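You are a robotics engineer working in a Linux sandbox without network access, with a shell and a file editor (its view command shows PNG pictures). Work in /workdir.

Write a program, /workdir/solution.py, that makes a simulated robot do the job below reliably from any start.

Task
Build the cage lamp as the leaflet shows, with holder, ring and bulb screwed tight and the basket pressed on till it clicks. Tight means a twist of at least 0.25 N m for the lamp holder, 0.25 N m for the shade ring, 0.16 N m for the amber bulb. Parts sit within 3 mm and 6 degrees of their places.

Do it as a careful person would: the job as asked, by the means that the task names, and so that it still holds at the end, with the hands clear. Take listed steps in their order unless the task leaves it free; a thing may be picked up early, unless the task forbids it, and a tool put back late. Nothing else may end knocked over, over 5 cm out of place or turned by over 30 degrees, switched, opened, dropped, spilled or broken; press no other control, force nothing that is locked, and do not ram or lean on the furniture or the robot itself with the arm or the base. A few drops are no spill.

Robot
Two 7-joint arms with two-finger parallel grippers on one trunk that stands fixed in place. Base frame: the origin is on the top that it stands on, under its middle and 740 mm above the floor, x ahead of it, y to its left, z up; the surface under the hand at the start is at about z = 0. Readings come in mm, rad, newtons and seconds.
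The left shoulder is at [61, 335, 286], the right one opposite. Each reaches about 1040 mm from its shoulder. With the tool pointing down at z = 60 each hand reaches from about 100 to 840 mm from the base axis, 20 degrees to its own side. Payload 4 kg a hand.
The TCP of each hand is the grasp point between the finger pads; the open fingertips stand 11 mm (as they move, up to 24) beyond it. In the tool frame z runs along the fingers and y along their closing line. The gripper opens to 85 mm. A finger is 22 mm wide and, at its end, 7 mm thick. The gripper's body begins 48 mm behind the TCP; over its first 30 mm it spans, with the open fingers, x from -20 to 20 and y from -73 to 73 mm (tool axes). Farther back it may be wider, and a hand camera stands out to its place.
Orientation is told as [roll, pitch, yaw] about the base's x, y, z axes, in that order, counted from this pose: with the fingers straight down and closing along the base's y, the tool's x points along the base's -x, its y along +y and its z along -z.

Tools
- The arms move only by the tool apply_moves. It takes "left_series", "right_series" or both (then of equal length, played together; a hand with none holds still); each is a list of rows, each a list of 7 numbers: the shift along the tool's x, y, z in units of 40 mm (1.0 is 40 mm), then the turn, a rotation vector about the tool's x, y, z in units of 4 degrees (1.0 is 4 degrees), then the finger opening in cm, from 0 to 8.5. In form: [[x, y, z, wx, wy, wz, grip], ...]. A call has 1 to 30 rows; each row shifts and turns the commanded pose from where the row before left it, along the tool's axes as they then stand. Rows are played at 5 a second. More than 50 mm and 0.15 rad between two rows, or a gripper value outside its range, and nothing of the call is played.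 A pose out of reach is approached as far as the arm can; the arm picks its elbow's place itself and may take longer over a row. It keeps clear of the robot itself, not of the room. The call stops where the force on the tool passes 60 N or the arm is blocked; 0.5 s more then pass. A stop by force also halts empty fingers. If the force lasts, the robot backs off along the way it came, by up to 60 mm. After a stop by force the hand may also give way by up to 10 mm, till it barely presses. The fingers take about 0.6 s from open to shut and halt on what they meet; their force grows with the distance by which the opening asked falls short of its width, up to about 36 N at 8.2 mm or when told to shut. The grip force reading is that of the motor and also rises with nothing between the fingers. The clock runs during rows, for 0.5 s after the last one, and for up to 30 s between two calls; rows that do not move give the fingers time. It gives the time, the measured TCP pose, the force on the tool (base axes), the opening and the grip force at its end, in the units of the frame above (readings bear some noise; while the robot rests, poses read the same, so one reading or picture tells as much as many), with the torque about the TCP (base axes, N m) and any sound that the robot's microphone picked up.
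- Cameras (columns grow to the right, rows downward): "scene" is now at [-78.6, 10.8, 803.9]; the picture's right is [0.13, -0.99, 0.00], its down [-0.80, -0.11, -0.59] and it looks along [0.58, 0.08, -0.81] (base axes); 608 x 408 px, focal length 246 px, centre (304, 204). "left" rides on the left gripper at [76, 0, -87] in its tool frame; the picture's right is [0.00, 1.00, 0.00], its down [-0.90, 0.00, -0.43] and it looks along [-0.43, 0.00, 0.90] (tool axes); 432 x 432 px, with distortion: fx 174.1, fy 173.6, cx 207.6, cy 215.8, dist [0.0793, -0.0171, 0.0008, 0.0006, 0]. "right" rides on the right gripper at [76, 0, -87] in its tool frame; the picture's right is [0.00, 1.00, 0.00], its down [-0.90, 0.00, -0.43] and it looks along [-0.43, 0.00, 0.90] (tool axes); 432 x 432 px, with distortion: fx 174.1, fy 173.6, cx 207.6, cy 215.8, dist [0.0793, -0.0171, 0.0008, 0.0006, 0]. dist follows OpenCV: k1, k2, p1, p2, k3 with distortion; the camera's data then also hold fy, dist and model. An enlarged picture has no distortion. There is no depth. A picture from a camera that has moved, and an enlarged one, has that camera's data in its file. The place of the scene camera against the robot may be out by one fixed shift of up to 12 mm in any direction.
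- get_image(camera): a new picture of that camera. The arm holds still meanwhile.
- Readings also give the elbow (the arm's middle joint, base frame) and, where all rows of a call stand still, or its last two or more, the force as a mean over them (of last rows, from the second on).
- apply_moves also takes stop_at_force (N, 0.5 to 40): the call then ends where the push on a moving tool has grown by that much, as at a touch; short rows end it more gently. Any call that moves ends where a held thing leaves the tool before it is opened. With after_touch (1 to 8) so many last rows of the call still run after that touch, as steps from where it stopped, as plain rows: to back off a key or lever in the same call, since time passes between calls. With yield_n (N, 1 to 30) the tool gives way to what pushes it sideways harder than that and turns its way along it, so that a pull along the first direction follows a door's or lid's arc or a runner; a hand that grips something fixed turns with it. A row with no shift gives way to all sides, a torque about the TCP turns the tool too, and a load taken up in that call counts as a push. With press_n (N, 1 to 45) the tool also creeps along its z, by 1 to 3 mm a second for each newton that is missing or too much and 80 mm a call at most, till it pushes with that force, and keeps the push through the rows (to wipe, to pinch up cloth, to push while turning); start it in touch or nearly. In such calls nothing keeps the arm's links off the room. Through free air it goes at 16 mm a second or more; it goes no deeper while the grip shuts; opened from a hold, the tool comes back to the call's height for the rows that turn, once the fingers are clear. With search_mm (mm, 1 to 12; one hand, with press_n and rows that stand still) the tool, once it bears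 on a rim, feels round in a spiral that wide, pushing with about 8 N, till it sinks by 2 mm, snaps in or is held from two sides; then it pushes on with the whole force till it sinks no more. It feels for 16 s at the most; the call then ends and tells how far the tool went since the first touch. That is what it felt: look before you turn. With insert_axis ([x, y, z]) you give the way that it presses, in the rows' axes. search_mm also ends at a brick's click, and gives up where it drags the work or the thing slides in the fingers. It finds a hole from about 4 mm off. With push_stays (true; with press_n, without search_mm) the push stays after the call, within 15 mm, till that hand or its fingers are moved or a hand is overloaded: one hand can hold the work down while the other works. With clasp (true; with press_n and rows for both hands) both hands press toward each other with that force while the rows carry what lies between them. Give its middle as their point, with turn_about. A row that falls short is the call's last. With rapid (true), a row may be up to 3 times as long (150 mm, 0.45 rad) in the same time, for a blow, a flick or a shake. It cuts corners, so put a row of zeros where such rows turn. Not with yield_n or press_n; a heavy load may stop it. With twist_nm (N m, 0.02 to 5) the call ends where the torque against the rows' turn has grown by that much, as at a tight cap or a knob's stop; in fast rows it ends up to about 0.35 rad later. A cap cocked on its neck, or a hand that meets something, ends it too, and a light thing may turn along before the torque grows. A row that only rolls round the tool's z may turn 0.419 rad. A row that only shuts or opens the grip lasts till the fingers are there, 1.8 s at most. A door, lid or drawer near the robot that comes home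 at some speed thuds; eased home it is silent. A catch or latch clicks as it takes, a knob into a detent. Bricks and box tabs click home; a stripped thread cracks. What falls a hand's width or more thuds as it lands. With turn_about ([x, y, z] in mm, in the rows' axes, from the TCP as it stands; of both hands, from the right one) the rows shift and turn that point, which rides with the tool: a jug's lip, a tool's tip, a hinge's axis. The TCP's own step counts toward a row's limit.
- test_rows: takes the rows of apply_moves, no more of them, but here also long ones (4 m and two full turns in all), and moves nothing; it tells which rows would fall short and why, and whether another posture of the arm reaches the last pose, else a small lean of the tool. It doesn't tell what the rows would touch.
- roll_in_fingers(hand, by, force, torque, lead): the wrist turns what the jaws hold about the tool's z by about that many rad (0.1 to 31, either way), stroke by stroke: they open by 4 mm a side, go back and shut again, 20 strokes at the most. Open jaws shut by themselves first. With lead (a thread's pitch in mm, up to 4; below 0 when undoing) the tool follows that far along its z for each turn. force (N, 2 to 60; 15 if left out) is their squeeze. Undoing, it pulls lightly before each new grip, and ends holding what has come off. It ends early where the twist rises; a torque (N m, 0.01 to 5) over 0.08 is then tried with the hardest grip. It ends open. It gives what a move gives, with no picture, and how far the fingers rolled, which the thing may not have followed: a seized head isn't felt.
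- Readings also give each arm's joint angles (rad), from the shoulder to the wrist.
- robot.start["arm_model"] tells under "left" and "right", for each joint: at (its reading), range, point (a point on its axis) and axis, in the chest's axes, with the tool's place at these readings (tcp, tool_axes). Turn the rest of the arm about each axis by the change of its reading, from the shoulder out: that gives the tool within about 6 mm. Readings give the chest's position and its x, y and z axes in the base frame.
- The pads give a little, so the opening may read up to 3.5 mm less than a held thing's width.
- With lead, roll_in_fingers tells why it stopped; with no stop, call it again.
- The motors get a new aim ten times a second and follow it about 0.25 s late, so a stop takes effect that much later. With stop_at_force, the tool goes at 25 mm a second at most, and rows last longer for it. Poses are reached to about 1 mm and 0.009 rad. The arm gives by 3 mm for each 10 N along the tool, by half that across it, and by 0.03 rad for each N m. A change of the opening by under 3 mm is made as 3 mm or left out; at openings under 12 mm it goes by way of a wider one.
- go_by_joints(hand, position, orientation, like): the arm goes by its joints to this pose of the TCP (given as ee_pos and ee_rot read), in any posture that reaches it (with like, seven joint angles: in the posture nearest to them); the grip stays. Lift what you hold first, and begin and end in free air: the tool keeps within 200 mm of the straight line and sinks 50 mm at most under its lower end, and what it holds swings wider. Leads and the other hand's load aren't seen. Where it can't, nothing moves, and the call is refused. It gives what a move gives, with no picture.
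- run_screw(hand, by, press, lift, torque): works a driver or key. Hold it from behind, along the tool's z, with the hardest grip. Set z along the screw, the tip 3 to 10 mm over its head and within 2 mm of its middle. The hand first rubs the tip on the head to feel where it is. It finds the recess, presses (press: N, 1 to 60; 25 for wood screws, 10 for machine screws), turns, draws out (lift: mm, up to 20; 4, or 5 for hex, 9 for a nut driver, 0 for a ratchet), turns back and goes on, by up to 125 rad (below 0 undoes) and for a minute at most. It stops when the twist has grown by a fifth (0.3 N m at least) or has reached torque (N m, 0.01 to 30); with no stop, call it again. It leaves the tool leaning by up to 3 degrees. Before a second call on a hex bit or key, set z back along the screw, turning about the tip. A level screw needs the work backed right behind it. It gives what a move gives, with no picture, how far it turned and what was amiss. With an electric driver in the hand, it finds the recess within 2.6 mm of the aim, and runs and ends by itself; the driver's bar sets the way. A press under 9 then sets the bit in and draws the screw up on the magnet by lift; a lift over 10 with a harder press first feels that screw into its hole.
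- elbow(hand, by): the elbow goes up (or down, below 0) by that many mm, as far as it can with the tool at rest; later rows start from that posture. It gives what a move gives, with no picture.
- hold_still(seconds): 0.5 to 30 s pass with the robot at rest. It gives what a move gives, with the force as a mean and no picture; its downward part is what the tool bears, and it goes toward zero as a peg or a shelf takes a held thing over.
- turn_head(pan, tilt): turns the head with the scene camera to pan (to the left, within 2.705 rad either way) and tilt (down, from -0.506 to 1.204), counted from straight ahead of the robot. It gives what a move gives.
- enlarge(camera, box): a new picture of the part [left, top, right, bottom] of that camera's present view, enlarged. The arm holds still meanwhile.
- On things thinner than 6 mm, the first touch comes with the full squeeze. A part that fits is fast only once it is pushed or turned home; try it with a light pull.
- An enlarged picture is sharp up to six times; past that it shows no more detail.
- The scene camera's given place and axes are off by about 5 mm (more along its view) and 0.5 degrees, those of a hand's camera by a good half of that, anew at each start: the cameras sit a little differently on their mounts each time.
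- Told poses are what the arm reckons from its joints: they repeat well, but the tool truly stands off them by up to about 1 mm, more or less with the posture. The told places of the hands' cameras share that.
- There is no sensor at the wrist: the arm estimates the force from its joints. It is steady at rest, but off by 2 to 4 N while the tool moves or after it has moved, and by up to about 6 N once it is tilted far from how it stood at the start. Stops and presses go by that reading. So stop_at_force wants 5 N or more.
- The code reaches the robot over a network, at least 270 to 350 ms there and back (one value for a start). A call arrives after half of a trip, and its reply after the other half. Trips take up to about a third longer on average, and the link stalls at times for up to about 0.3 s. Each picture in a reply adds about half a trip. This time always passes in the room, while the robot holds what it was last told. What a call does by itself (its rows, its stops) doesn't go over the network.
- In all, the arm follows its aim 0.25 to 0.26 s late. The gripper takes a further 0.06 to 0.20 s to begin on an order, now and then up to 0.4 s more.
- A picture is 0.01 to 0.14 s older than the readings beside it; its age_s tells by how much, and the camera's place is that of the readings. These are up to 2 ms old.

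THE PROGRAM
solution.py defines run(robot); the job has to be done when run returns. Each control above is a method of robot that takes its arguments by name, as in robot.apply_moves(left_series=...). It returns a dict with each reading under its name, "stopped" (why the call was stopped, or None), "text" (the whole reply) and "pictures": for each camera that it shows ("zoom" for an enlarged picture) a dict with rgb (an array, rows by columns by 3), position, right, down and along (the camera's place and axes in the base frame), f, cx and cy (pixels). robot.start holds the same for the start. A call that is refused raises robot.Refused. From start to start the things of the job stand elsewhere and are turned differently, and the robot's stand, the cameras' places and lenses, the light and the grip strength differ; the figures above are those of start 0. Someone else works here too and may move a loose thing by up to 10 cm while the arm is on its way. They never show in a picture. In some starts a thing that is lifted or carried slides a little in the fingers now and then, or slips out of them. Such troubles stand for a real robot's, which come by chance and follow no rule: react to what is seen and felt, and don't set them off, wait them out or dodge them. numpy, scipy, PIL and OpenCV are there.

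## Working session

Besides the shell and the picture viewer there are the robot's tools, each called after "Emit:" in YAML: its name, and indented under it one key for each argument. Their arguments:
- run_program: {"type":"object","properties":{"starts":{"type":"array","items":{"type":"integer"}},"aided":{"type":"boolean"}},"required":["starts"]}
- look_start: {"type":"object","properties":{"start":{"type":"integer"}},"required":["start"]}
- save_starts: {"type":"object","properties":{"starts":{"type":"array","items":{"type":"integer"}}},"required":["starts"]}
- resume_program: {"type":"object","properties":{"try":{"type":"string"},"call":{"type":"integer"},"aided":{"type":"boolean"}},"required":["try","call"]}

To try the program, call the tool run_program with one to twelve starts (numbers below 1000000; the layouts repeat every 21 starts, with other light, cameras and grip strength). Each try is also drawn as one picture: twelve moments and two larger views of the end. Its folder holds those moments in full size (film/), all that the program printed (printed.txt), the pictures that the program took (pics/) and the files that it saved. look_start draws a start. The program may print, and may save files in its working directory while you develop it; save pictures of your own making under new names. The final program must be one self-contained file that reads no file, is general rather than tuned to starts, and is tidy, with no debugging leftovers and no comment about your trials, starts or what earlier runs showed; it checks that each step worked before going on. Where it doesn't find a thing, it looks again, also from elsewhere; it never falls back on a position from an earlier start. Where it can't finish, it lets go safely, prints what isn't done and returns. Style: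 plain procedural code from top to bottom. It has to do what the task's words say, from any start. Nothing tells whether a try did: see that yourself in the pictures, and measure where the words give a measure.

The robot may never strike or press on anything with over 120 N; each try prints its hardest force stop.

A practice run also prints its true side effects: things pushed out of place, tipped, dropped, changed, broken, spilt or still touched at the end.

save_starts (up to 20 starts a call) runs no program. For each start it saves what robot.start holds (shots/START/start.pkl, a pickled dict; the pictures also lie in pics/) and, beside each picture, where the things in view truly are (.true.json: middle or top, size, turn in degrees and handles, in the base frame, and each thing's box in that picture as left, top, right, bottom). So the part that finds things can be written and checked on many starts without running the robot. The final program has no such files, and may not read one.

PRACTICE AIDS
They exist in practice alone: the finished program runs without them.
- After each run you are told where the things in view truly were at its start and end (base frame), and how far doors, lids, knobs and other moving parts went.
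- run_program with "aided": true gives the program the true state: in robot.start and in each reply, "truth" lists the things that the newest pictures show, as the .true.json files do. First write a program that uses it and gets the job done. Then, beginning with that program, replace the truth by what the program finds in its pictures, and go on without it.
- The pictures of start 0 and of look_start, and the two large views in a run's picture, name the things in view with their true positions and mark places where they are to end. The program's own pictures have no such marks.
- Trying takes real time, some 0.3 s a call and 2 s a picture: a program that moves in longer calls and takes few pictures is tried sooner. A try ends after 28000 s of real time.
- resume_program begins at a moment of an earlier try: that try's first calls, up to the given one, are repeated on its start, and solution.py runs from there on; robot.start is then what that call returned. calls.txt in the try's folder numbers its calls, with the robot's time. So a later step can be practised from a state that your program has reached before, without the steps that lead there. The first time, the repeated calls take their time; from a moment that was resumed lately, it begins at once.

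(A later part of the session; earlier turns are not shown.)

```bash
cd /workdir; cat dev/p3.py
```

```text
# ---------------------------------------------------------------- planning

def chain(hand, q):
    """For each posture: the joints' places and axes, and the tool's place and axes."""
    arm, q = W["arm"][hand], np.atleast_2d(q)
    R, t = np.tile(np.eye(3), (len(q), 1, 1)), np.tile(arm["chest"], (len(q), 1))
    points, axes = np.zeros((2, len(q), 7, 3))
    for j in range(7):
        points[:, j], axes[:, j] = R @ arm["point"][j] + t, R @ arm["axis"][j]
        R = R @ turn(np.outer(q[:, j] - arm["at"][j], arm["axis"][j]))
        t = points[:, j] - R @ arm["point"][j]
    return points, axes, R @ arm["tcp"] + t, R @ arm["tool_axes"].T


def postures(hand, positions, frames, like=(0, 0.6, 0, 1.4, 0, 1.2, 0)):
    """Postures for tool poses, elbow up unless they are to be like another, and by how many mm each of them misses."""
    low, high = W["arm"][hand]["range"].T + np.array([[0.1, 0.1, 0.1, 0.2, 0.1, 0.06, 0.0]]) * [[1], [-0.4]]
    q = np.zeros((len(positions), 7)) + like
    for _ in range(30):
        points, axes, p, R = chain(hand, q)
        error = np.hstack([(positions - p) / 300, frames[:, :, 2] - R[:, :, 2]])
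        slopes = np.concatenate([np.cross(axes, p[:, None] - points) / 300, np.cross(axes, R[:, None, :, 2])], 2)
        slopes[:, 6] = 0
        miss = np.linalg.norm(error, axis=1, keepdims=True)
        damped = slopes.transpose(0, 2, 1) @ slopes + 2e-3 * np.eye(6)
        step = slopes @ np.linalg.solve(damped, (error * np.minimum(1, 0.4 / (miss + 1e-9)))[..., None])
        q = np.clip(q + step[..., 0], low, high)
    x, wanted = R[:, :, 0], frames[:, :, 0]
    q[:, 6] = np.arctan2((np.cross(x, wanted) * axes[:, 6]).sum(1), (x * wanted).sum(1))
    return q, 300 * miss[:, 0]


def hand_points(width):
    """Points on the hand's surface in the tool frame, closest together at the fingertips."""
    points = []
    for i, block in enumerate(hand_blocks(width)):
        pitch = (6, 9, 14, 22)[i % 4] if i < 8 else 28
        shares = [np.linspace(0, 1, int(np.ceil(np.linalg.norm(block[k] - block[0]) / pitch)) + 1) for k in (4, 2, 1)]
        cube = np.stack(np.meshgrid(*shares), -1).reshape(-1, 3)
        cube = cube[(cube % 1 == 0).any(1)]
        points.append(np.einsum("na,nb,nc,abcd->nd", *[np.c_[1 - s, s] for s in cube.T], block.reshape(2, 2, 2, 3)))
    return np.vstack(points)


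def gaps(points, skip=(), floor_bonus=0.0):
    """How far points are from the top and from all things, 40 mm at the most.

    The top and the boards count as floor_bonus lower, for fingertips that are meant to come close to them.
    """
    flat = points.reshape(-1, 3)
    gap = np.minimum(flat[:, 2] + floor_bonus, 40)
    for name, pose in W["poses"].items():
        if name not in skip:
            size = W["shapes"][kind(name)]["size"] + 40 if kind(name) not in BLOCKS else 400
            top = {"board": 50, "leaflet": 320}.get(kind(name), middle(name, pose)[2] + min(size, 170))
            near = np.flatnonzero(flat[:, 2] < top)
            near = near[np.abs(flat[near, :2] - middle(name, pose)[:2]).max(1) < size]
            raised = flat[near] + UP * (floor_bonus if kind(name) == "board" else 0)
            gap[near] = np.minimum(gap[near], distance(name, pose, raised))
    return gap.reshape(points.shape[:-1])


def hand_gaps(positions, frames, points, skip=(), floor_bonus=0.0):
    """For each tool pose, the least gap of the points that ride with the tool."""
    return np.concatenate([np.zeros(0)] + [
        gaps(positions[i:i + 300, None] + points @ frames[i:i + 300].transpose(0, 2, 1), skip, floor_bonus).min(1)
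        for i in range(0, len(positions), 300)])


def arm_points(hand, q):
    """Points along the middle of the upper arm, forearm and hand."""
    points, _, p, R = chain(hand, q)
    corners = np.stack([points[:, 1], points[:, 3], points[:, 5], p - 60 * R[:, :, 2]], 1)
    shares = np.linspace(0.15, 1, 6)[:, None, None, None]
    return (corners[:, :-1] * (1 - shares) + corners[:, 1:] * shares).transpose(1, 2, 0, 3).reshape(len(p), -1, 3)


def arm_gaps(hand, q):
    """For each posture, how far the arm stays from the things, the parked arm, the head's post and its own shoulder."""
    own = arm_points(hand, q)
    other = arm_points(HANDS[hand == "left"], W["parked"][HANDS[hand == "left"]])[0]
    apart = np.linalg.norm(own[:, :, None] - other, axis=3).min((1, 2)) - 170
    post = np.linalg.norm(own[:, :, :2] + [30, 0], axis=2).min(1) - 170
    shoulder = np.linalg.norm(own[:, 11:, :2] - W["arm"][hand]["point"][1, :2], axis=2).min(1) - 135
    things = np.min([gaps(own[:, :12] + 48 * side).min(1) for side in np.r_[np.eye(3), -np.eye(3)]], 0) - 10
    return np.min([apart, post, shoulder, things], 0)


def holds(name, width, spot, depths):
    """The ways to hold a part by a grip: the hand's lean from its axis in degrees, a cost, and its pose in the hand."""
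    ways, (y, z) = [], spot
    for lean in range(0, 136, 15):
        for side in (1, -1) if lean else (1,):
            axes = turn([0, side * np.radians(lean), 0]) * [1, -1, -1]
            for offset in {y, -y}:
                for rank, depth in enumerate(depths):
                    held = UP * (finger_reach(width) - depth) - axes @ [0, offset, z], axes
                    if distance(name, held, hand_points(width + 8)).min() > 1.5:
                        ways.append((lean, rank + (0.5 if side < 0 else 0), held))
    return ways


def turns(name, pose):
    """A pose turned about its own axis in all the ways that come to the same."""
    poses = [(pose[0], pose[1] @ about_z(a)) for a in np.radians(np.arange(0, 360, 60 if name in SPOKES else 15))]
    return poses + [flipped(name, p) for p in poses if name in ("stem", "ring") and tilt(pose) > 0.6]


def rate(hands, name, width, helds, targets, lift=60.0):
    """Rate having the part at each target, held in each way by each hand, with fingers that open there.

    Returns (cost, hand, index of the way, tool pose, opening) for those that the arm reaches freely, cheapest first.
    """
    pairs = [(i, compose(target, inverse(held))) for i, held in enumerate(helds) for target in targets]
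    pairs = [pair for pair in pairs if pair[1][1][2, 2] < 0.1]
    if not pairs:
        return []
    ways, p, R = (np.array(column) for column in zip(*[(i, *pose) for i, pose in pairs]))
    keep = hand_gaps(p, R, hand_points(width), [name]) > 0.7
    ways, p, R = ways[keep], p[keep], R[keep]
    room, openings = np.full(len(p), -1.0), np.zeros(len(p))
    for play in (3.5, 5, 10):
        points = hand_points(width + 2 * play)
        gap = np.min([hand_gaps(p + shift, R, points, [name], 6) for shift in (0, -30 * R[:, :, 2], 30 * UP)], 0)
        gap = np.minimum(gap, play * 0.9) * (hand_gaps(p, R, points, [name]) > 0.5)
        openings[gap > room], room = width + 2 * play, np.maximum(gap, room)
    keep = room > 1
    keep[keep] = hand_gaps(p[keep] - BACK * R[keep, :, 2], R[keep], hand_points(width + 20), [name]) > 8
    ways, p, R, room, openings = ways[keep], p[keep], R[keep], room[keep], openings[keep]
    rated = []
    for hand in hands if len(p) else ():
        q, miss = postures(hand, np.vstack([p, p - BACK * R[:, :, 2], p + lift * UP]), np.vstack([R, R, R]))
        good = ((miss < 1) & (np.abs(q[:, 6]) < 2.85) & (arm_gaps(hand, q) > 0)).reshape(3, -1).all(0)
        q = q.reshape(3, -1, 7)
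        good &= np.ptp(q, axis=0).max(1) < 0.9
        cost = (6 / room + 0.3 * np.abs(q[1] - joints(hand)).max(1) + 1.5 * (1 + R[:, 2, 2]) + 6 * R[:, 2, 1] ** 2
                + 3 * ramp(q[:, :, 3].min(0), 0.7, 0.2) + 3 * ramp(np.abs(q[:, :, 5]).max(0), 1.75, 2.05)
                + 2 * ramp(np.abs(q[:, :, 5]).min(0), 0.3, 0.0) + ramp(np.abs(q[0, :, 6]), 2.4, 2.85))
        rated += [(cost[i], hand, ways[i], (p[i], R[i]), openings[i]) for i in np.flatnonzero(good)]
    return sorted(rated, key=lambda option: option[0])


def on_lamp(height):
    origin, axes = W["poses"]["lamp"]
    return origin + UP * height, axes


def goal_on_lamp(name, height):
    """The pose that a part is given on the lamp; the spokes of crown and basket are to be in line with the screws."""
    origin, axes = on_lamp(height)
    return origin, axes @ W["spokes"] if name in SPOKES else axes


def lamp_top():
    return W["shapes"]["lamp"]["corners"][:, 1].max()


def clear_height():
    """The height at which a part's underside passes over the lamp."""
    return max(lamp_top() + 25, CRUISE + 5)


def rate_on_lamp(hands, name, helds):
    rest = STEPS[name][1]
    return rate(hands, name, GRIPS[name][0], helds, turns(name, goal_on_lamp(name, rest)), clear_height() - rest)


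def may_go_on(name, width, lean):
    """Whether a part that is held where it is so wide, with this lean in degrees, can be put on the lamp."""
    return width == GRIPS[name][0] and lean <= (92 if name == "bulb" else 5)


def plan_take(name, grip_kind, shunned):
    """The best way to take a part by a grip: one that can put it on, else one that can stand it up, else any.

    Returns the hand, the tool's pose, the opening, the part's width and its pose in the hand; None if there is no way.
    """
    ways, width = holds(name, *grip_kind), grip_kind[0]
    options = rate(HANDS, name, width, [way[2] for way in ways], turns(name, W["poses"][name]))
    if not options:
        return None
    direct = sorted({option[2] for option in options if may_go_on(name, width, ways[option[2]][0])})
    later = {}
    for cost, hand, i, _, _ in rate_on_lamp(HANDS, name, [ways[i][2] for i in direct]):
        later.setdefault((hand, direct[i]), cost)
    points, totals = hand_points(width), []
    stands = [name != "bulb" and local(held, points)[:, 2].min() > 0.7 for _, _, held in ways]
    for cost, hand, i, pose, _ in options:
        cost += later.get((hand, i), 15 + (ways[i][0] / 25) ** 2 if stands[i] else 35 + ways[i][0] / 40)
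        cost += 8 * sum(is_near(old, pose, 15, 0.4) for old in shunned)
        totals.append(cost + ways[i][1] + (0 if hand == W["busy"] else 1.5))
    _, hand, i, pose, wide = options[np.argmin(totals)]
    return hand, pose, wide, width, ways[i][2]


def plan_look(point, away, shunned=()):
    """A hand and a free tool pose from which its camera looks at a point from about that far away."""
    frames = np.array([about_z(a) @ turn([0, lean, 0]) @ about_z(b) @ DOWN_TOOL for lean in (0, 0.35, 0.7)
                       for a in np.radians(np.arange(0, 360, 30 if lean else 360))
                       for b in np.radians(np.arange(0, 360, 45))])
    positions = point - frames @ (CAMERA_AT + unit([-0.25, 0, 1]) * away)
    free = hand_gaps(positions, frames, hand_points(85)) > 30
    stale = np.array([sum(angle_between(frame, old[1]) < 1.3 for old in shunned) for frame in frames])
    best = (np.inf, None, None)
    for hand in HANDS:
        q, miss = postures(hand, positions, frames)
        cost = 0.3 * np.abs(q - joints(hand)).max(1) + 4 * (1 + frames[:, 2, 2]) + (hand != W["busy"]) + 5 * stale
        cost[~free | (miss > 1) | (np.abs(q[:, 6]) > 2.85) | (arm_gaps(hand, q) < 10)] = np.inf
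        if cost.min() < best[0]:
            best = cost.min(), hand, (positions[cost.argmin()], frames[cost.argmin()])
    return best[1:]


def free_spots(hand, name):
    """Level places with room around them, well on the table and in easy reach of the hand."""
    flats = [(pose, BLOCKS[kind(other)]) for other, pose in W["poses"].items() if kind(other) in BLOCKS]
    corners = [place(pose, (x, y, 0))[:2] for pose, (half, side) in flats for x in (-half, half) for y, _ in side[:2]]
    table = cv2.convexHull(np.float32(corners + [(60, 400), (60, -400)]))
    shoulder, size = W["arm"][hand]["point"][1], W["shapes"][name]["size"]
    spots = grid(np.array([450.0, 0, 0]), 500, 20)
    spots = spots[[cv2.pointPolygonTest(table, tuple(spot[:2]), True) > size + 25 for spot in spots]]
    for other, pose in W["poses"].items():
        if kind(other) == "board":
            edge = past_edge(pose, spots)
            spots[edge < 0, 2] = BOARD_TOP
            spots = spots[np.abs(edge) > size + 8]
    room = np.min([distance(other, pose, spots + UP * rise) for other, pose in W["poses"].items()
                   for rise in (5, 40, 130) if other != name and kind(other) != "board"], 0) - size
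    worth = (np.minimum(room, 90) - 0.2 * np.abs(np.linalg.norm((spots - shoulder)[:, :2], axis=1) - 480)
             - 0.06 * np.linalg.norm(spots - tool(hand)[0], axis=1))
    q, miss = postures(hand, spots + 60 * UP, np.tile(DOWN_TOOL, (len(spots), 1, 1)))
    worth[(room < 20) | (miss > 1) | (arm_gaps(hand, q) < 20) | (q[:, 3] < 0.7)] = -np.inf
    chosen = []
    while len(chosen) < 5 and len(worth) and worth.max() > -np.inf:
        chosen.append(spots[worth.argmax()])
        worth[np.linalg.norm(spots - chosen[-1], axis=1) < 70] = -np.inf
    return chosen


def plan_rest(hand, name, held):
    """The tool's pose and opening with which to set a part down: standing if it can be, else lying."""
    lying = [lean for lean in FLAT_RESTS[name] if 0 < lean < 180]
    for leans in ([0] * (name != "bulb"), lying):
        for spot in free_spots(hand, name):
            targets = []
            for lean in leans:
                for bearing in range(0, 360, 20 if lean else 360):
                    axes = about_z(np.radians(bearing)) @ turn([0, np.radians(lean), 0])
                    origin = spot - axes @ W["shapes"][name]["middle"] * [1, 1, 0]
                    poses = turns(name, (origin - UP * lowest(name, (np.zeros(3), axes)), axes))
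                    targets += poses[::12] if lean else poses
            options = rate([hand], name, W["width"], [held], targets)
            if options:
                return options[0][3:]
    return None


def plan_route(hand, pose):
    """Postures through which the arm gets to a tool pose without meeting anything."""
    start, (goal, miss) = joints(hand), postures(hand, pose[0][None], pose[1][None])
    if miss[0] > 2:
        raise Trouble(f"the {hand} hand does not reach that far")
    points, skip = hand_points(max(opening(hand), 10))[::2], []
    if W["held"]:
        points, skip = np.vstack([points, rim_points(*W["held"])]), [W["held"][0]]
    here, goal = tool(hand), goal[0]
    routes = [[goal]]
    for rise in (0, 40, 90, 150, 220, 320):
        height = max(here[0][2], pose[0][2]) + rise
        vias = postures(hand, np.array([[*end[0][:2], height] for end in (here, pose)]), np.array([here[1], pose[1]]),
                        [start, goal])[0]
        vias[:, 6] = start[6], goal[6]
        routes += [[vias[0], goal], [vias[1], goal], [*vias, goal]]
    routes += [[*route[:1], np.r_[W["parked"][hand][:6], (start[6] + goal[6]) / 2], *route[1:]] for route in routes[3::3]]
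    shortfalls = []
    for route in routes:
        q = along([start] + route, 0.06)
        _, _, p, R = chain(hand, q)
        gap = np.minimum(hand_gaps(p, R, points, skip), arm_gaps(hand, q) + 15)
        midway = np.minimum(*[np.linalg.norm(p[:, :2] - end[:2], axis=1) for end in (p[0], p[-1])]) > 70
        low = (p[:, 2] + (R[:, 2] @ points.T).min(1) < CRUISE)[midway].any()
        shortfalls.append(max(min(15, gap[0] - 1, gap[-1] - 1) - gap.min(), 0) + low + 99 * (gap.min() < 0))
        if shortfalls[-1] == 0:
            break
    if min(shortfalls) > 9:
        raise Trouble(f"the {hand} hand has no free way")
    return routes[np.argmin(shortfalls)]


# ---------------------------------------------------------------- moving

def after_move(hand, reply):
    """Note where a stopped move left the hand, and give up what was being done if the part is gone."""
    if reply["stopped"]:
        W["aim"][hand] = tool(hand)
    if W["held"] and hand == W["busy"] and abs(opening(hand) - W["width"]) > min(6, 0.7 * W["width"]):
        name, held = W["held"]
        below = place(tool(hand), held[0]) * [1, 1, 0]
        below[2] = lamp_top() if np.linalg.norm(below - on_lamp(0)[0]) < 70 else 0
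        W["held"], W["poses"][name], W["last"][name] = None, (below, np.eye(3)), below
        raise Trouble(f"the {name} slipped out of the fingers")
    return reply


def play(hand, poses, widths=None, **options):
    """Lead the tool through poses, one for each row."""
    rows, before = [], W["aim"][hand]
    for pose, width in zip(poses, widths or [W["grip"][hand]] * len(poses)):
        shift, spin = compose(inverse(before), pose)
        rows.append([*map(float, shift / 40), *map(float, Rot.from_matrix(spin).as_rotvec(degrees=True) / 4),
                     float(width) / 10])
        before, W["grip"][hand] = pose, width
    W["aim"][hand] = before
    return after_move(hand, call("apply_moves", **{hand + "_series": rows}, **options))


def line(hand, position, axes=None, speed=100.0, **options):
    """Move the tool straight to a pose, easing in and out unless it is to stop at a touch."""
    start, frame = W["aim"][hand]
    spin = np.zeros(3) if axes is None else Rot.from_matrix(frame.T @ axes).as_rotvec()
    count = int(np.clip(np.ceil(5 * max(np.linalg.norm(position - start) / speed, np.linalg.norm(spin) / 0.3)), 1, 30))
    shares = np.arange(1, count + 1) / count
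    if not options:
        shares = shares ** 2 * (3 - 2 * shares)
    return play(hand, [(start + (position - start) * s, frame @ turn(spin * s)) for s in shares], **options)


def feel(hand, position, force=7.0):
    """Move slowly toward a position; tells whether something was touched on the way."""
    return bool(line(hand, position, speed=25, stop_at_force=force)["stopped"])


def grip(hand, width):
    if width != W["grip"][hand]:
        play(hand, [W["aim"][hand]], [min(width, 85)])


def swing(hand, q, pose=None, splits=3):
    """Go by the joints to a posture, in legs so short that the robot takes the planned way and no other."""
    _, _, path, frames = chain(hand, np.linspace(joints(hand), q, 9))
    pose, reply = pose or (path[-1], frames[-1]), None
    bulge = np.linalg.norm(path - np.linspace(path[0], path[-1], 9), axis=1).max()
    if not splits or (bulge < 170 and path[[0, -1], 2].min() - path[:, 2].min() < 40):
        try:
            reply = call("go_by_joints", hand=hand, position=pose[0].tolist(), like=q.tolist(),
                         orientation=Rot.from_matrix(pose[1] @ DOWN_TOOL).as_euler("xyz").tolist())
        except Trouble:
            if not splits:
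                raise
    if reply is None:
        swing(hand, (joints(hand) + q) / 2, None, splits - 1)
        return swing(hand, q, pose, splits - 1)
    W["aim"][hand] = pose
    if after_move(hand, reply)["stopped"]:
        raise Trouble(f"the {hand} arm was stopped on its way")


def travel(hand, pose):
    """Bring a hand to a pose in free air, with the other one out of the way."""
    if W["busy"] not in (None, hand):
        park()
    W["busy"] = hand
    *vias, goal = plan_route(hand, pose)
    for q in vias:
        swing(hand, q)
    swing(hand, goal, pose)


def go_over_lamp(heights, spin=0.0, hands=HANDS):
    """Bring a hand that reaches all these heights over the lamp to the first, pointing down; returns the hand."""
    frames = np.array([about_z(a) @ DOWN_TOOL for a in np.radians(np.arange(0, 360, 15))])
    for hand in sorted(hands, key=lambda hand: hand != W["busy"]):
        q, miss = postures(hand, np.array([on_lamp(height)[0] for height in heights]), frames[[0] * len(heights)])
        if miss.max() < 1 and arm_gaps(hand, q).min() > 0:
            rolls = postures(hand, np.tile(on_lamp(heights[0])[0], (len(frames), 1)), frames)[0][:, 6]
            wanted = joints(hand)[6] + spin
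            wanted = (wanted + np.pi) % (2 * np.pi) - np.pi if spin else wanted
            travel(hand, (on_lamp(heights[0])[0], frames[np.abs(rolls - np.clip(wanted, -2.6, 2.6)).argmin()]))
            return hand
    raise Trouble("neither hand reaches over the lamp")


def parking_pose(hand):
    return np.array([300.0, 520.0 if hand == "left" else -520.0, 390.0]), about_z(np.pi) @ DOWN_TOOL


def park():
    """Take the working hand up and aside."""
    if W["busy"]:
        travel(W["busy"], parking_pose(W["busy"]))
        W["busy"] = None


def back_off(hand):
    """Draw the hand back along its fingers, and take its pose anew now that nothing pushes it."""
    position, axes = W["aim"][hand]
    line(hand, position - BACK * axes[:, 2], speed=70)
    if np.linalg.norm(tool(hand)[0] - W["aim"][hand][0]) > 2:
        W["aim"][hand] = tool(hand)
```

```bash
cd /workdir; sed -n 1,290p dev/p4.py
```

```text
# ---------------------------------------------------------------- knowing where things are

def note(name, pose):
    """Keep a thing's pose, and with a board's those of the pegs or the nest on it."""
    W["poses"][name] = pose
    fittings = {"stem board": {"1 peg": 80, "2 peg": 10, "3 peg": -70}, "bulb board": {"nest": 70}}
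    for fitting, x in fittings.get(name, {}).items():
        W["poses"][fitting] = place(pose, (x, -115, BOARD_TOP)), np.eye(3)


def remoteness(name, point):
    """How much less a find counts for lying far from where the thing was last, or else from the boards."""
    if name in W["last"]:
        return 0.4 * ramp(np.linalg.norm(point - W["last"][name]), 120, 450)
    boards = [distance(other, pose, point) for other, pose in W["poses"].items() if kind(other) == "board"]
    return 0.4 * ramp(min(boards, default=0), 100, 400)


def find(view, name, centre, reach):
    """The likeliest place of a thing in a wide picture as (match, pose), leaving out those where it proved not to be."""
    found = [(value - remoteness(name, pose[0]), pose) for (value, pose), *_ in search(view, name, centre, reach, 5)
             if all(np.linalg.norm(middle(name, pose) - point) > 30 for point in W["not at"].get(name, ()))]
    return max(found, key=lambda f: f[0], default=(0.0, None))


def find_large(view, name):
    """The places of the base, the leaflet or the boards in the head's picture, best first."""
    found = [nudge(view, name, poses[0][1], 10) for poses in search(view, name, MIDDLE, 560, 12)]
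    found = [pose for value, pose in sorted(found, key=lambda f: -f[0]) if value > 0.3]
    if not found:
        raise Trouble(f"the {name} is not to be seen")
    return found


def survey_table():
    """Find the base, the leaflet, the boards and the parts in the head's picture."""
    view = scene_view()
    lamp = find_large(view, "lamp")[0]
    note("lamp", with_screws(view, lamp) or lamp)
    note("leaflet", find_large(view, "leaflet")[0])
    first, *others = find_large(view, "board")
    boards = [first] + [pose for pose in others if np.linalg.norm(pose[0] - first[0]) > 240][:1]
    for name, pose in zip(("stem board", "bulb board"), sorted(boards, key=lambda pose: pose[0][1])):
        note(name, pose)
    for name in ("crown", "basket", "holder", "bulb", "ring", "cup", "stem"):
        value, pose = find(view, name, MIDDLE, 560)
        if value > 0.3:
            note(name, pose)


def seek(name):
    """Look all over for a thing whose place is not known: from the head, then with the hands."""
    park()
    value, pose = find(scene_view(), name, MIDDLE, 560)
    points = [np.array([x, y, 0.0]) for x in (550, 300, 800) for y in (-300, 0, 300)]
    points.sort(key=lambda point: np.linalg.norm(point - W["last"].get(name, point)))
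    for point in points:
        hand, view_pose = plan_look(point, 400) if value < 0.4 else (None, None)
        if hand:
            travel(hand, view_pose)
            value, pose = find(hand_view(hand), name, point, 260)
    if value < 0.4:
        W["not at"][name] = []
        raise Trouble(f"the {name} is nowhere to be seen")
    note(name, pose)


def update_neighbours(view, name):
    """Set right the poses of the things around a part, as far as a wide picture shows them."""
    for other, pose in list(W["poses"].items()):
        if other in (name, "leaflet", "nest") or kind(other) == "peg":
            continue
        if distance(other, pose, middle(name, W["poses"][name])) > 150:
            continue
        points = place(pose, template(other, local(pose, view["eye"][0]))[0])
        if sample(view["clear"], project(view, points)).mean() > 0.5:
            value, better = nudge(view, other, pose, 10)
            if value < 0.25 and other in STEPS:
                value, better = find(view, other, pose[0], 130)
            if value > 0.4 and other != "lamp":
                note(other, better)


def locate(hand, name):
    """Measure a loose part from where the hand is, also if it lies on something; tells whether it was found."""
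    wide, known = hand_view(hand), W["poses"][name]
    update_neighbours(wide, name)
    centre, best = middle(name, known), (0.0, None)
    for aloft in (False, True):
        heights = np.arange(40, lamp_top() + 70, 25) if aloft else ()
        finds = [pose for (value, pose), *_ in search(wide, name, centre, 150, 3, heights) if value > 0.25]
        for guess in finds[:2] if aloft else [known] + finds:
            if best[0] < (0.8 if aloft else 0.95):
                close = hand_view(hand, middle(name, guess), W["shapes"][name]["size"] * 1.15 + 10)
                quality, pose = measure(close, name, guess, aloft)
                best = max(best, (quality - 0.12 * aloft, pose), key=lambda result: result[0])
        if best[0] > 0.8:
            break
    if best[0] > 0.68:
        note(name, best[1])
        W["last"][name] = middle(name, best[1])
    return best[0] > 0.68


def look_over(name):
    """Measure a part from above, from up to three sides; if it is not there, forget that place."""
    point, tried = middle(name, W["poses"][name]), []
    for away in (250, 300, 350):
        hand, pose = plan_look(point, away, tried)
        if hand:
            tried.append(pose)
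            grip(hand, 70)
            travel(hand, pose)
            if locate(hand, name):
                return True
    W["not at"].setdefault(name, []).append(point)
    W["last"].setdefault(name, point)
    del W["poses"][name]
    return False


def lamp_view(hand, point, half, cover):
    """A picture in which a part, given as its name and pose, is marked as hiding the lamp."""
    view = hand_view(hand, point, half)
    for loop in W["shapes"][cover[0]]["loops"] if cover else ():
        if loop[:, 0].max() < 60:
            hide(view, rim_points(*cover, loop + [1.5, 0]))
    return view


def locate_lamp(hand, cover=None, doubt=0.0):
    """Measure where the lamp stands, with so much doubt of its height; returns the picture and the pose seen in it."""
    size = W["shapes"]["lamp"]["corners"][:, 0].max() * 1.15 + 14
    for wider in (False, True):
        pose = W["poses"]["lamp"]
        if wider:
            value, found = find(lamp_view(hand, None, 0, cover), "lamp", pose[0], 150)
            pose = found[0] if found else pose[0], pose[1]
        view = lamp_view(hand, middle("lamp", pose), size, cover)
        share, pose = max((fit(view, "lamp", start, [4, 4, doubt, 0, 0, 0], reach=7)
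                           for start in (pose, nudge(view, "lamp", pose, 14)[1])), key=lambda result: result[0])
        if share > 0.35:
            pose = with_screws(view, pose) or pose
            note("lamp", (pose[0] * [1, 1, 0], pose[1]))
            return view, pose
    raise Trouble("the lamp is not where it stood")


def calibrate(hand):
    """Find how the hand's camera sits on its mount, from views of the bare base from all around."""
    views, out = [], on_lamp(0)[0] - W["arm"][hand]["point"][1]
    for step, (x, z) in enumerate([(0, 110), (70, 200), (-50, 130)] * 4):
        axes = about_z(np.arctan2(out[1], out[0]) + np.radians(30 + 60 * step)) @ DOWN_TOOL
        pose = on_lamp(42)[0] - axes @ [x, 0, z], axes
        if hand_gaps(pose[0][None], axes[None], hand_points(85))[0] < 20:
            continue
        try:
            travel(hand, pose)
        except Trouble:
            continue
        if hand not in W["table"]:
            hand_view(hand)
        before = on_lamp(0)[0]
        view, seen = locate_lamp(hand, doubt=5)
        if np.linalg.norm(on_lamp(0)[0] - before) > 14:
            views.clear()
        views.append((view["told"], local(view["eye"], seen[0] + 42 * UP)))
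        if len(views) == 6:
            break

    def errors(x):
        misses = [local(compose(told, (x[:3], turn(x[3:6]))), np.r_[x[6:], 42]) - point for told, point in views]
        weighed = [miss - 0.7 * (miss @ unit(point)) * unit(point) for miss, (_, point) in zip(misses, views)]
        return np.r_[np.ravel(weighed) / 0.4, x[:3] / 3, x[3:6] / 0.005]

    x = least_squares(errors, np.r_[np.zeros(6), W["poses"]["lamp"][0][:2]], loss="soft_l1", f_scale=2).x
    W["mount"][hand] = x[:3], turn(x[3:6])
    note("lamp", (np.r_[x[6:], 0], W["poses"]["lamp"][1]))


def see_in_hand(hand, name, held):
    """The pose in the hand of a part that is thought to be held like this; None if it isn't seen there."""
    now = tool(hand)
    expected = compose(now, held)
    view = hand_view(hand, middle(name, expected), W["shapes"][name]["size"] * 1.1 + 8)
    pads = place(now, UP * 15)
    spins = [turn(now[1][:, 1] * a) for a in np.radians([0, -8, 8, -16, 16, -25, 25])]
    poses = [(pads + spin @ (expected[0] - pads), spin @ expected[1]) for spin in spins]
    shifts = grid(np.zeros(3), 18, 1.5)[:, [0, 2, 1]] @ now[1].T
    table = scores(view, name, poses, shifts) - 0.004 * np.linalg.norm(shifts, axis=1)
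    results = [fit(view, name, expected, [2, 1.5, 0.7, 0.01, 0.015, 0.02 * (name == "crown")], now[1])]
    for i in np.argsort(-table.max(1))[:3]:
        results.append(fit(view, name, (poses[i][0] + shifts[table[i].argmax()], poses[i][1]),
                           [3, 1.5, 4, 0.01, 0.1, 0.02 * (name == "crown")], now[1]))
    values = [share + 0.5 * scores(view, name, [pose], np.zeros((1, 3)))[0, 0] for share, pose in results]
    surprises = [0.4 * angle_between(pose[1], expected[1]) for _, pose in results]
    best = int(np.argmax(np.array(values) - surprises + [0.08, 0, 0, 0]))
    return compose(inverse(now), results[best][1]) if values[best] > (0.55 if best else 0.4) else None


# ---------------------------------------------------------------- handling

def approach(name, shunned):
    """Bring a hand to stand just behind a grip on a part that it has measured from there; returns the plan."""
    measured, seen_by = False, None
    for _ in range(12):
        if name not in W["poses"]:
            seek(name)
            measured, seen_by = look_over(name), None
            continue
        plan = plan_take(name, GRIPS[name], shunned)
        if not measured and (not plan or plan[1][1][2, 2] > -0.9):
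            measured = look_over(name)
            continue
        for spare in SPARE_GRIPS.get(name, ()):
            plan = plan or plan_take(name, spare, shunned)
        if not plan:
            break
        hand, (position, axes), wide = plan[:3]
        hover = position - BACK * axes[:, 2], axes
        grip(hand, wide)
        if seen_by == hand and is_near(hover, tool(hand), 35, 0.3):
            line(hand, *hover)
            W["not at"][name] = []
            return plan
        travel(hand, hover)
        measured = locate(hand, name)
        seen_by = hand if measured else None
        if not measured:
            shunned.append(plan[1])
            measured = look_over(name)
    raise Trouble(f"no way was found to take the {name}")


def take(name):
    """Look at a part, take it, and lift it gently; returns the hand."""
    shunned = W["shunned"].setdefault(name, [])
    hand, pose, wide, width, held = approach(name, shunned)
    line(hand, pose[0] - 45 * pose[1][:, 2])
    feel(hand, pose[0])
    short = np.linalg.norm(tool(hand)[0] - pose[0])
    held = see_in_hand(hand, name, compose(inverse(tool(hand)), compose(pose, held)))
    if short > 4 or held is None:
        shunned.append(pose)
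        raise Trouble(f"the fingers did not get around the {name}")
    grip(hand, 0)
    if abs(opening(hand) - width) > 3 or opening(hand) < 1.5:
        shunned.append(pose)
        grip(hand, wide)
        raise Trouble(f"the fingers did not close on the {name} as they should")
    W["held"], W["width"], W["taken from"] = (name, held), width, (pose, wide)
    del W["poses"][name]
    line(hand, W["aim"][hand][0] + 20 * UP, speed=14)
    line(hand, W["aim"][hand][0] + 40 * UP, speed=40)
    check_hold(hand)
    return hand


def check_hold(hand):
    """Look at how the part now sits in the fingers; tells whether that could be seen."""
    name, held = W["held"]
    seen = see_in_hand(hand, name, held)
    W["held"] = name, seen or held
    return seen is not None


def let_go(hand, width):
    """Open the fingers where the part rests, and draw them back."""
    name, held = W["held"]
    W["held"], W["poses"][name], W["last"][name] = None, compose(tool(hand), held), tool(hand)[0]
    grip(hand, width)
    back_off(hand)


def set_down(hand):
    """Set what the hand holds on a free place."""
    pose, width = plan_rest(hand, *W["held"]) or W["taken from"]
    travel(hand, (pose[0] + 50 * UP, pose[1]))
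    feel(hand, pose[0] - 12 * UP, 5)
    let_go(hand, width)


def underside(hand):
    return place(tool(hand), W["held"][1][0])[2]


def over_lamp(hand, height):
    """The tool's pose that has the held part upright over the lamp at a height, turned as little as can be."""
    name, held = W["held"]
    now = compose(W["aim"][hand], held)
```

```bash
cd /workdir; sed -n 291,571p dev/p4.py; cat dev/tail.py
```

```text
    if name in SPOKES:
        target = min(turns(name, goal_on_lamp(name, height)), key=lambda pose: angle_between(pose[1], now[1]))
    else:
        target = on_lamp(height)[0], Rot.align_vectors([UP], [now[1][:, 2]])[0].as_matrix() @ now[1]
    return compose(target, inverse(held))


def put_on(hand):
    """Lower the held part onto the lamp till it rests where it should; returns the opening that frees it there.

    Returns None if the part cannot go on as it is held.
    """
    name, held = W["held"]
    (entry, rest, _), top, lean = STEPS[name], clear_height(), np.degrees(np.arccos(-held[1][2, 2]))
    if not may_go_on(name, W["width"], lean):
        return None
    blind, lifted = lean > 65, False
    if blind:  # leaning so far, the hand will hide the lamp from its own camera
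        go_over_lamp([top + 70], hands=[hand])
        locate_lamp(hand, (name, compose(tool(hand), held)))
    options = rate_on_lamp([hand], name, [held])
    if not options:
        return None
    _, _, _, pose, width = options[0]
    travel(hand, (pose[0] + UP * (top - rest), pose[1]))
    for aside in np.array([(0, 0, 0)] * 3 + [(1.3, 0, 0), (-1.3, 0, 0), (0, 1.3, 0), (0, -1.3, 0)]):
        if not check_hold(hand) and lifted:
            break
        try:
            view = blind or locate_lamp(hand, (name, compose(tool(hand), W["held"][1])))[0]
        except Trouble:
            if lifted and feel(hand, W["aim"][hand][0] - UP * (top - rest + 10)):
                return width  # the part had caught, and the lamp had come up with it
            raise
        if name == "basket":
            W["spokes"] = W["poses"]["lamp"][1].T @ with_spokes(view, "crown", on_lamp(STEPS["crown"][2]))[1]
        hover = over_lamp(hand, top)
        if np.linalg.norm(hover[0] - W["aim"][hand][0]) > 15:
            travel(hand, hover)
            continue
        line(hand, hover[0] + aside, hover[1])
        line(hand, over_lamp(hand, entry + 5)[0] + aside, speed=40)
        if feel(hand, over_lamp(hand, rest - 8)[0] + aside) and abs(underside(hand) - rest) < 3.3:
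            return width
        line(hand, W["aim"][hand][0] + UP * (top - underside(hand)), speed=25)
        lifted = True
    raise Trouble(f"the {name} would not go on")


def see_on_lamp(hand, name, height):
    """Whether the hand's camera sees a part upright on the lamp at about a height."""
    locate_lamp(hand, (name, on_lamp(height)))
    part, below = W["shapes"][name], moved(W["shapes"]["lamp"]["outlines"], -height)
    both = make_shape(below + part["outlines"], [])
    W["shapes"]["seated"] = dict(part, skin=both["skin"], paint=both["paint"])
    view = hand_view(hand, middle(name, on_lamp(height)), part["size"] * 1.15 + 10)
    share, pose = fit(view, "seated", on_lamp(height), [1, 1, 3, 0.04, 0.04, 0], reach=7)
    enough = 0.32 if name in ("stem", "ring") else 0.45  # brass mirrors the black around it and shows few edges
    return share > enough and abs(pose[0][2] - height - 1) < 4.5 and tilt(pose) < 0.1


def is_on_lamp(name, height):
    """Look whether a part is on the lamp at about a height: from where the hand is, then from other sides."""
    for spin in (0.0, 2.1, 2.1):
        hand = W["busy"]
        if spin or not hand or tool(hand)[1][2, 2] > -0.9:
            hand = go_over_lamp([height + 2 * W["shapes"][name]["middle"][2] + 70], spin)
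        if see_on_lamp(hand, name, height):
            return True
    return False


def roll_room(hand):
    """How far the wrist can still roll clockwise, and back."""
    axes, frame = [values[0] for values in chain(hand, joints(hand))[1::2]]
    q = joints(hand)[6] * np.sign(axes[6] @ frame[:, 2])
    return 2.9 - q, 2.9 + q


def roll(hand, angle, sink=0.0, pause=0, **options):
    """Roll the tool clockwise about its z while it sinks, then rest for some rows; what it grips counts as turned."""
    (position, axes), before = W["aim"][hand], tool(hand)
    count = max(int(np.ceil(abs(angle) / (0.3 if angle > 0 else 0.4))), 1)
    shares = np.r_[np.arange(1, count + 1) / count, np.ones(pause)]
    reply = play(hand, [(position - UP * sink * s, axes @ about_z(angle * s)) for s in shares], **options)
    if W["grip"][hand] == 0:
        W["turned"] += (heading(compose(inverse(before), tool(hand))) + 0.5) % (2 * np.pi) - 0.5
    return reply


def tighten(hand, name):
    """Turn the part on in small steps, with the lamp pressed onto the top; tells whether it became tight.

    The twist is felt at rest after each step. One reading is too rough to go by, so their excess is summed up.
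    """
    seat, _, wanted, proof = THREADS[name]
    line(hand, W["aim"][hand][0] - 4 * UP, speed=15)
    felt, excess = [], 0.0
    while len(felt) < 60 and roll_room(hand)[0] > 0.05:
        felt.append(roll(hand, 0.03, pause=2)[hand + "_moment"][2])
        excess = max(excess + felt[-1] - np.clip(np.mean(felt[:8]), 0, 0.12) - wanted, 0)
        if excess > proof and W["turned"] > 2 * np.pi * seat + 0.06:
            return True
    return False


def screw_height(name, more=0.0):
    """The height of a screwed part's underside, as far as it has been turned and so much more."""
    return np.interp(W["turned"] + more, [0, 2 * np.pi * THREADS[name][0]], STEPS[name][1:])


def screw(name):
    """Turn a part that rests on its thread home, stroke by stroke, and tighten it."""
    width, (seat, tips, _, _), facet = GRIPS[name][0], THREADS[name], np.pi / 6
    height = tips + finger_reach(width)
    hand = go_over_lamp([height + 70, height])
    grip(hand, width + 20)
    locate_lamp(hand, (name, on_lamp(screw_height(name))))
    position = on_lamp(height)[0]
    line(hand, position + 70 * UP)
    line(hand, position + 40 * UP)
    if feel(hand, position) and tool(hand)[0][2] > height + 2:
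        raise Trouble(f"the fingers did not get around the {name} on the lamp")
    for _ in range(12):
        grip(hand, width + 10)
        W["aim"][hand] = tool(hand)
        line(hand, position, about_z(heading(compose(tool(hand), (0 * UP, DOWN_TOOL)))) @ DOWN_TOOL)
        roll(hand, -(roll_room(hand)[1] // facet) * facet)
        grip(hand, 0)
        if abs(opening(hand) - width) > 4:
            raise Trouble(f"the fingers did not close on the {name} on the lamp")
        line(hand, position - 4 * UP)
        room, free = roll_room(hand)[0], 2 * np.pi * seat - 0.6 - W["turned"]
        last = 0 <= free < room - 1.5
        angle = free if last else min(room - 0.4, free - 0.2 if free > 0 else room - 1.5)
        stopped = roll(hand, angle, screw_height(name) - screw_height(name, angle), twist_nm=0.4)["stopped"]
        tight = (stopped or last) and tighten(hand, name)
        grip(hand, width + 10)
        line(hand, position)
        if tight:
            return back_off(hand)
    raise Trouble(f"the {name} turns without getting tight")


def press_home(hand):
    """Press the basket down till it clicks."""
    position, axes = W["aim"][hand]
    for depth in range(4, 32, 3):
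        reply = play(hand, [(position - depth * UP, axes)])
        if "snap" in reply.get("heard", "") or "click" in reply.get("heard", ""):
            return line(hand, position - 2 * UP)
        if reply["stopped"] or reply[hand + "_wrist_force"][2] > 38:
            break
    line(hand, position)
    raise Trouble("the basket did not click")


def add_to_lamp(name):
    """Count a part that is in its place as a piece of the lamp."""
    lamp, part, height = W["shapes"]["lamp"], W["shapes"][name], STEPS[name][2]
    W["shapes"]["lamp"] = make_shape(lamp["outlines"] + moved(part["outlines"], height),
                                     lamp["wires"] + [np.add(wire, [0, height]) for wire in part["wires"]])
    W["poses"].pop(name, None)


def begin(robot):
    """Take in the robot's make, and take both hands up and aside."""
    start = robot.start
    W.update({"robot": robot, "now": start, "held": None, "busy": None, "poses": {}, "table": {}, "not at": {},
              "last": {}, "shunned": {}, "turned": 0.0, "spokes": about_z(0.07), "arm": {}, "aim": {}, "grip": {},
              "lens": {}, "parked": {}})
    W["shapes"] = {name: make_shape(outlines, [SPOKES[name]] if name in SPOKES else [])
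                   for name, outlines in PROFILES.items()}
    W["mount"] = {camera: (np.zeros(3), np.eye(3)) for camera in HANDS + ("scene",)}
    for hand in HANDS:
        arm = {key: np.array(value, float) for key, value in start["arm_model"][hand].items()}
        W["arm"][hand] = dict(arm, axis=unit(arm["axis"]), chest=np.array(start["chest position"], float))
        W["aim"][hand], W["grip"][hand] = tool(hand), 85.0
        view = make_view(hand, start["pictures"][hand])
        W["lens"][hand] = dict(f=view["f"], centre=view["centre"], dist=start["pictures"][hand]["dist"],
                               pose=compose(inverse(tool(hand)), view["told"]))
        W["parked"][hand] = postures(hand, *[part[None] for part in parking_pose(hand)])[0][0]


def clear_view():
    for hand in HANDS:
        line(hand, np.r_[W["aim"][hand][0][:2], 390.0])
        swing(hand, W["parked"][hand], parking_pose(hand))
    call("turn_head", pan=0.0, tilt=0.95)


def build(name):
    """Take a part and put it on; if it cannot go on as it is held, set it down better and take it again."""
    for _ in range(5):
        hand = take(name)
        width = put_on(hand)
        if width:
            if name == "basket":
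                press_home(hand)
            return let_go(hand, width)
        set_down(hand)
    raise Trouble(f"the {name} could not be turned the right way up")


def get_clear():
    """Set down what is held; or, if the fingers are at something, open them and draw back."""
    hand = W["busy"]
    if hand:
        W["aim"][hand] = position, axes = tool(hand)
        if W["held"]:
            line(hand, position + UP * np.clip(clear_height() - underside(hand), 0, 50), speed=25)
            set_down(hand)
        elif hand_gaps(position[None], axes[None], hand_points(max(opening(hand), 10)))[0] < 25:
            grip(hand, max(opening(hand) + 10, W["grip"][hand]))
            back_off(hand)


def bulb_on_edge(doubt):
    """Whether the bulb, its place known to within so many mm, may be lying on the edge of a board."""
    boards = [pose for other, pose in W["poses"].items() if kind(other) == "board" and "bulb" in W["poses"]]
    return any(abs(past_edge(board, middle("bulb", W["poses"]["bulb"])) + 5) < 14 + doubt for board in boards)


def secure_bulb():
    """Lay the bulb on a safe place if it might roll off a board when something on that board is touched."""
    for attempt in range(4):
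        try:
            if attempt:
                get_clear()
            if bulb_on_edge(22) and look_over("bulb") and bulb_on_edge(0):
                set_down(take("bulb"))
            return
        except Trouble as trouble:
            print(f"Trying again, as {trouble}.")


def mount(name):
    """Bring a part to its place on the lamp, trying again when something goes wrong."""
    placed = False
    for attempt in range(10):
        try:
            if attempt:
                get_clear()
            if not placed:
                build(name)
                placed, W["turned"] = True, 0.0
            if not is_on_lamp(name, screw_height(name) if name in THREADS else STEPS[name][2]) and not W["turned"]:
                placed = False
                W["poses"].pop(name, None)
                raise Trouble(f"the {name} is not on the lamp")
            if name in THREADS:
                screw(name)
                if not is_on_lamp(name, STEPS[name][2]):
                    raise Trouble(f"the {name} is not screwed home")
            return add_to_lamp(name)
        except Trouble as trouble:
            print(f"Trying again, as {trouble}.")
    raise Trouble(f"the {name} could not be mounted")


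def run(robot):
    begin(robot)
    left = list(STEPS)
    try:
        clear_view()
        survey_table()
        for hand in HANDS:
            calibrate(hand)
        secure_bulb()
        while left:
            mount(left[0])
            left.pop(0)
        print("The lamp is built.")
    except Trouble as trouble:
        print(f"Stopped, as {trouble}. Not mounted: {', '.join(left)}.")
    for _ in range(3):
        try:
            get_clear()
            return park()
        except Trouble as trouble:
            print(f"The hand is not clear yet, as {trouble}.")


# ================================================================ development only
import math, pickle, copy, time, os, traceback
LOG = open('log.txt', 'w', buffering=1)
DEV = dict(n=0, truth={}, rec=None, k=0, depth=0)
TN = {'lamp': 'lamp base', 'stem': 'brass stem', 'cup': 'holder cup', 'holder': 'lamp holder', 'crown': 'cage crown', 'ring': 'shade ring', 'bulb': 'amber bulb', 'basket': 'cage basket', 'leaflet': 'cage lamp leaflet', 'stem board': 'lamp stem board', 'bulb board': 'lamp bulb board'}
def log(*a): print(*a, file=LOG)
def fm(v, d=1): return np.round(np.asarray(v, float), d).tolist()
def ps(name, pose):
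    if pose is None: return 'None'
    return 'o%s m%s t%.1f h%.0f' % (fm(pose[0]), fm(middle(name, pose)), np.degrees(tilt(pose)), np.degrees(heading(pose)))
def ts(*names):
    return ' '.join('TRUE %s %s y%s t%s' % (n, fm(t['centre'], 0), t['yaw'], t['tilt']) for n in names for t in [DEV['truth'].get(TN.get(n))] if t)
_call = call
def call(control, **args):
    DEV['n'] += 1
    try: r = _call(control, **args)
    except Trouble as e:
        log('!!', DEV['n'], control, 'REFUSED', str(e)[:250]); DEV['n'] -= 1; raise
    for t in [t for t in r.get('truth', ()) if 'yaw' in t and 'centre' in t]:
        DEV['truth'][t['name']] = t
        o = DEV.setdefault('last', {}).setdefault(t['name'], t)
        if np.abs(np.subtract(o['centre'], t['centre'])).max() > 3 or abs((o['yaw'] - t['yaw'] + 180) % 360 - 180) > 5.5:
            DEV['last'][t['name']] = t
            if t['name'] != TN.get(DEV.get('part')) and (t['name'] == 'lamp base' or math.dist(t['centre'][:2], DEV['truth'].get('lamp base', t)['centre'][:2]) > 8): log('~ moved', t['name'], o['centre'], o['yaw'], '->', t['centre'], t['yaw'], 't', t['tilt'])
    if r.get('heard'): log('~ heard', r['heard'])
    h = args.get('hand') or ('left' if 'left_series' in args else 'right' if 'right_series' in args else None)
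    if h:
        ex = {k: str(v)[:120] for k, v in r.items() if k not in ('stopped', 'text', 't', 'pictures', 'truth', 'chest position', 'chest axes', 'head pan, tilt') and not k.startswith(('left_', 'right_')) and 'joints allow' not in k}
        log(' ', DEV['n'], 't%.0f' % r['t'], control[:5], h[0], len(args.get(h + '_series', ())) or '', r[h + '_ee_pos'], fm(np.degrees(r[h + '_ee_rot'])), 'F', r[h + '_wrist_force'], 'Mz', r[h + '_moment'][2], 'w', r[h + '_gripper_width'], r[h + '_gripper_force'], fm(r[h + '_joint angles'], 2) if control[:2] == 'go' or len(args.get(h + '_series', ())) > 9 else '', 'E', fm(r[h + '_elbow'], 0), (r['stopped'] or '')[:200 if 'search_mm' in args else 70], ex or '')
    if DEV['rec'] is not None:
        q = {k: v for k, v in r.items() if k not in ('text', 'pictures')}
        if control in ('enlarge', 'get_image'): q['pictures'] = {c: dict(p, rgb=cv2.imencode('.png', p['rgb'])[1]) for c, p in r['pictures'].items()}
        DEV['rec'].append((control, args, q))
    return r
def snapshot():
    d = copy.deepcopy({k: v for k, v in W.items() if k not in ('robot', 'shapes', 'now')})
    d['now'] = {k: v for k, v in W['now'].items() if k not in ('pictures', 'text')}
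    d['lamp shape'] = (W['shapes']['lamp']['outlines'], W['shapes']['lamp']['wires'])
    return d
def watch(fname, after=None, record=False, checkpoint=False):
    f = globals()[fname]
    def g(*a, **k):
        mine = record and DEV['rec'] is None
        if mine: DEV['rec'] = []; snap = snapshot()
        short = [x for x in a if isinstance(x, (str, int, float))]
        if checkpoint: pickle.dump(snapshot(), open('W%04d.pkl' % DEV['n'], 'wb'))
        if not record or checkpoint: log('>', fname, *short, 'call', DEV['n'])
        out = None
        try:
            out = f(*a, **k)
            return out
        except Trouble as e:
            log('!!', fname, e); raise
        finally:
            tag = ''
            if mine:
                DEV['k'] += 1; tag = 'R%03d_%s' % (DEV['k'], fname)
                pickle.dump(dict(fn=fname, args=a, kw=k, W=snap, calls=DEV['rec'], truth=dict(DEV['truth'])), open(tag + '.pkl', 'wb')); DEV['rec'] = None
            if after:
                try: log('=', fname, *short, tag, after(out, *a))
                except Exception as e: log('=', fname, *short, tag, repr(e))
    globals()[fname] = g
watch('survey_table', lambda o: '\n' + '\n'.join('    %s %s %s' % (n, ps(n, p), ts(n)) for n, p in W['poses'].items() if n in TN), True)
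watch('locate', lambda o, h, n: '%s %s %s' % (o, ps(n, W['poses'][n]), ts(n)), True)
watch('locate_lamp', lambda o, h, *a: '%s %s' % (o and ps('lamp', o[1]), ts('lamp')), True)
watch('see_in_hand', lambda o, h, n, held: 'was %s now %s d%.1f world %s %s' % (fm(held[0]), o and fm(o[0]), o and np.degrees(angle_between(o[1], held[1])) or 0, o and ps(n, compose(tool(h), o)), ts(n)), True)
watch('see_on_lamp', lambda o, h, n, z: '%s %.2f %s %s' % (o, DEV['fit'][0], ps(n, DEV['fit'][1]), ts(n, 'lamp')), True)
watch('measure', lambda o, *a: '%.2f %s' % (o[0], ps(a[1], o[1])))
watch('calibrate', lambda o, h: '%s %s' % (fm(W['mount'][h][0]), fm(Rot.from_matrix(W['mount'][h][1]).as_rotvec(degrees=True), 2)))
watch('plan_take', lambda o, n, g, s: o and '%s %s z%s w%d/%d lean%d' % (o[0], fm(o[1][0]), fm(o[1][1][:, 2], 2), o[2], o[3], round(np.degrees(np.arccos(np.clip(-o[4][1][2, 2], -1, 1))))))
for _n in ('mount', 'screw', 'put_on', 'take', 'set_down'): watch(_n, checkpoint=True)
for _n in ('secure_bulb', 'look_over', 'seek', 'press_home', 'get_clear'): watch(_n)
_fit, _mount, _tighten, _put_on, _play = fit, mount, tighten, put_on, play
def fit(*a, **k):
    DEV['fit'] = _fit(*a, **k); return DEV['fit']
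def mount(name):
    DEV['part'] = name; return _mount(name)
def put_on(hand):
    o = _put_on(hand); log('= put_on', o, 'underside %.1f' % underside(hand)); return o
def play(hand, poses, *a, **k):
    r = _play(hand, poses, *a, **k); DEV.setdefault('mz', []).append(r[hand + '_moment'][2]); return r
def tighten(hand, name):
    DEV['mz'] = []; log('> tighten', name, 'turned %.0f' % np.degrees(W['turned']), 'call', DEV['n']); o = _tighten(hand, name)
    log('= tighten', o, 'turned %.0f' % np.degrees(W['turned']), 'call', DEV['n'], 'Fz', W['now'][hand + '_wrist_force'][2], ' '.join('%d' % round(m * 100) for m in DEV['mz'][1:])); return o
def restore(robot, path):
    d = pickle.load(open(path, 'rb')); W.update(d); W.update(robot=robot, now=robot.start); W.setdefault('last', {})
    W['shapes'] = {n: make_shape(o, [SPOKES[n]] if n in SPOKES else []) for n, o in PROFILES.items()}
    W['shapes']['lamp'] = make_shape(*W.pop('lamp shape')); DEV['n'] = int(path[-8:-4])
_seek = seek
def seek(name):
    DEV['seeks'] = DEV.get('seeks', 0) + 1
    if DEV['seeks'] > 3: raise SystemExit('too many seeks')
    return _seek(name)
_run = run
def run(robot):
    try: _run(robot)
    except SystemExit as e: print(e)
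    except Exception:
        log(traceback.format_exc()); raise
```

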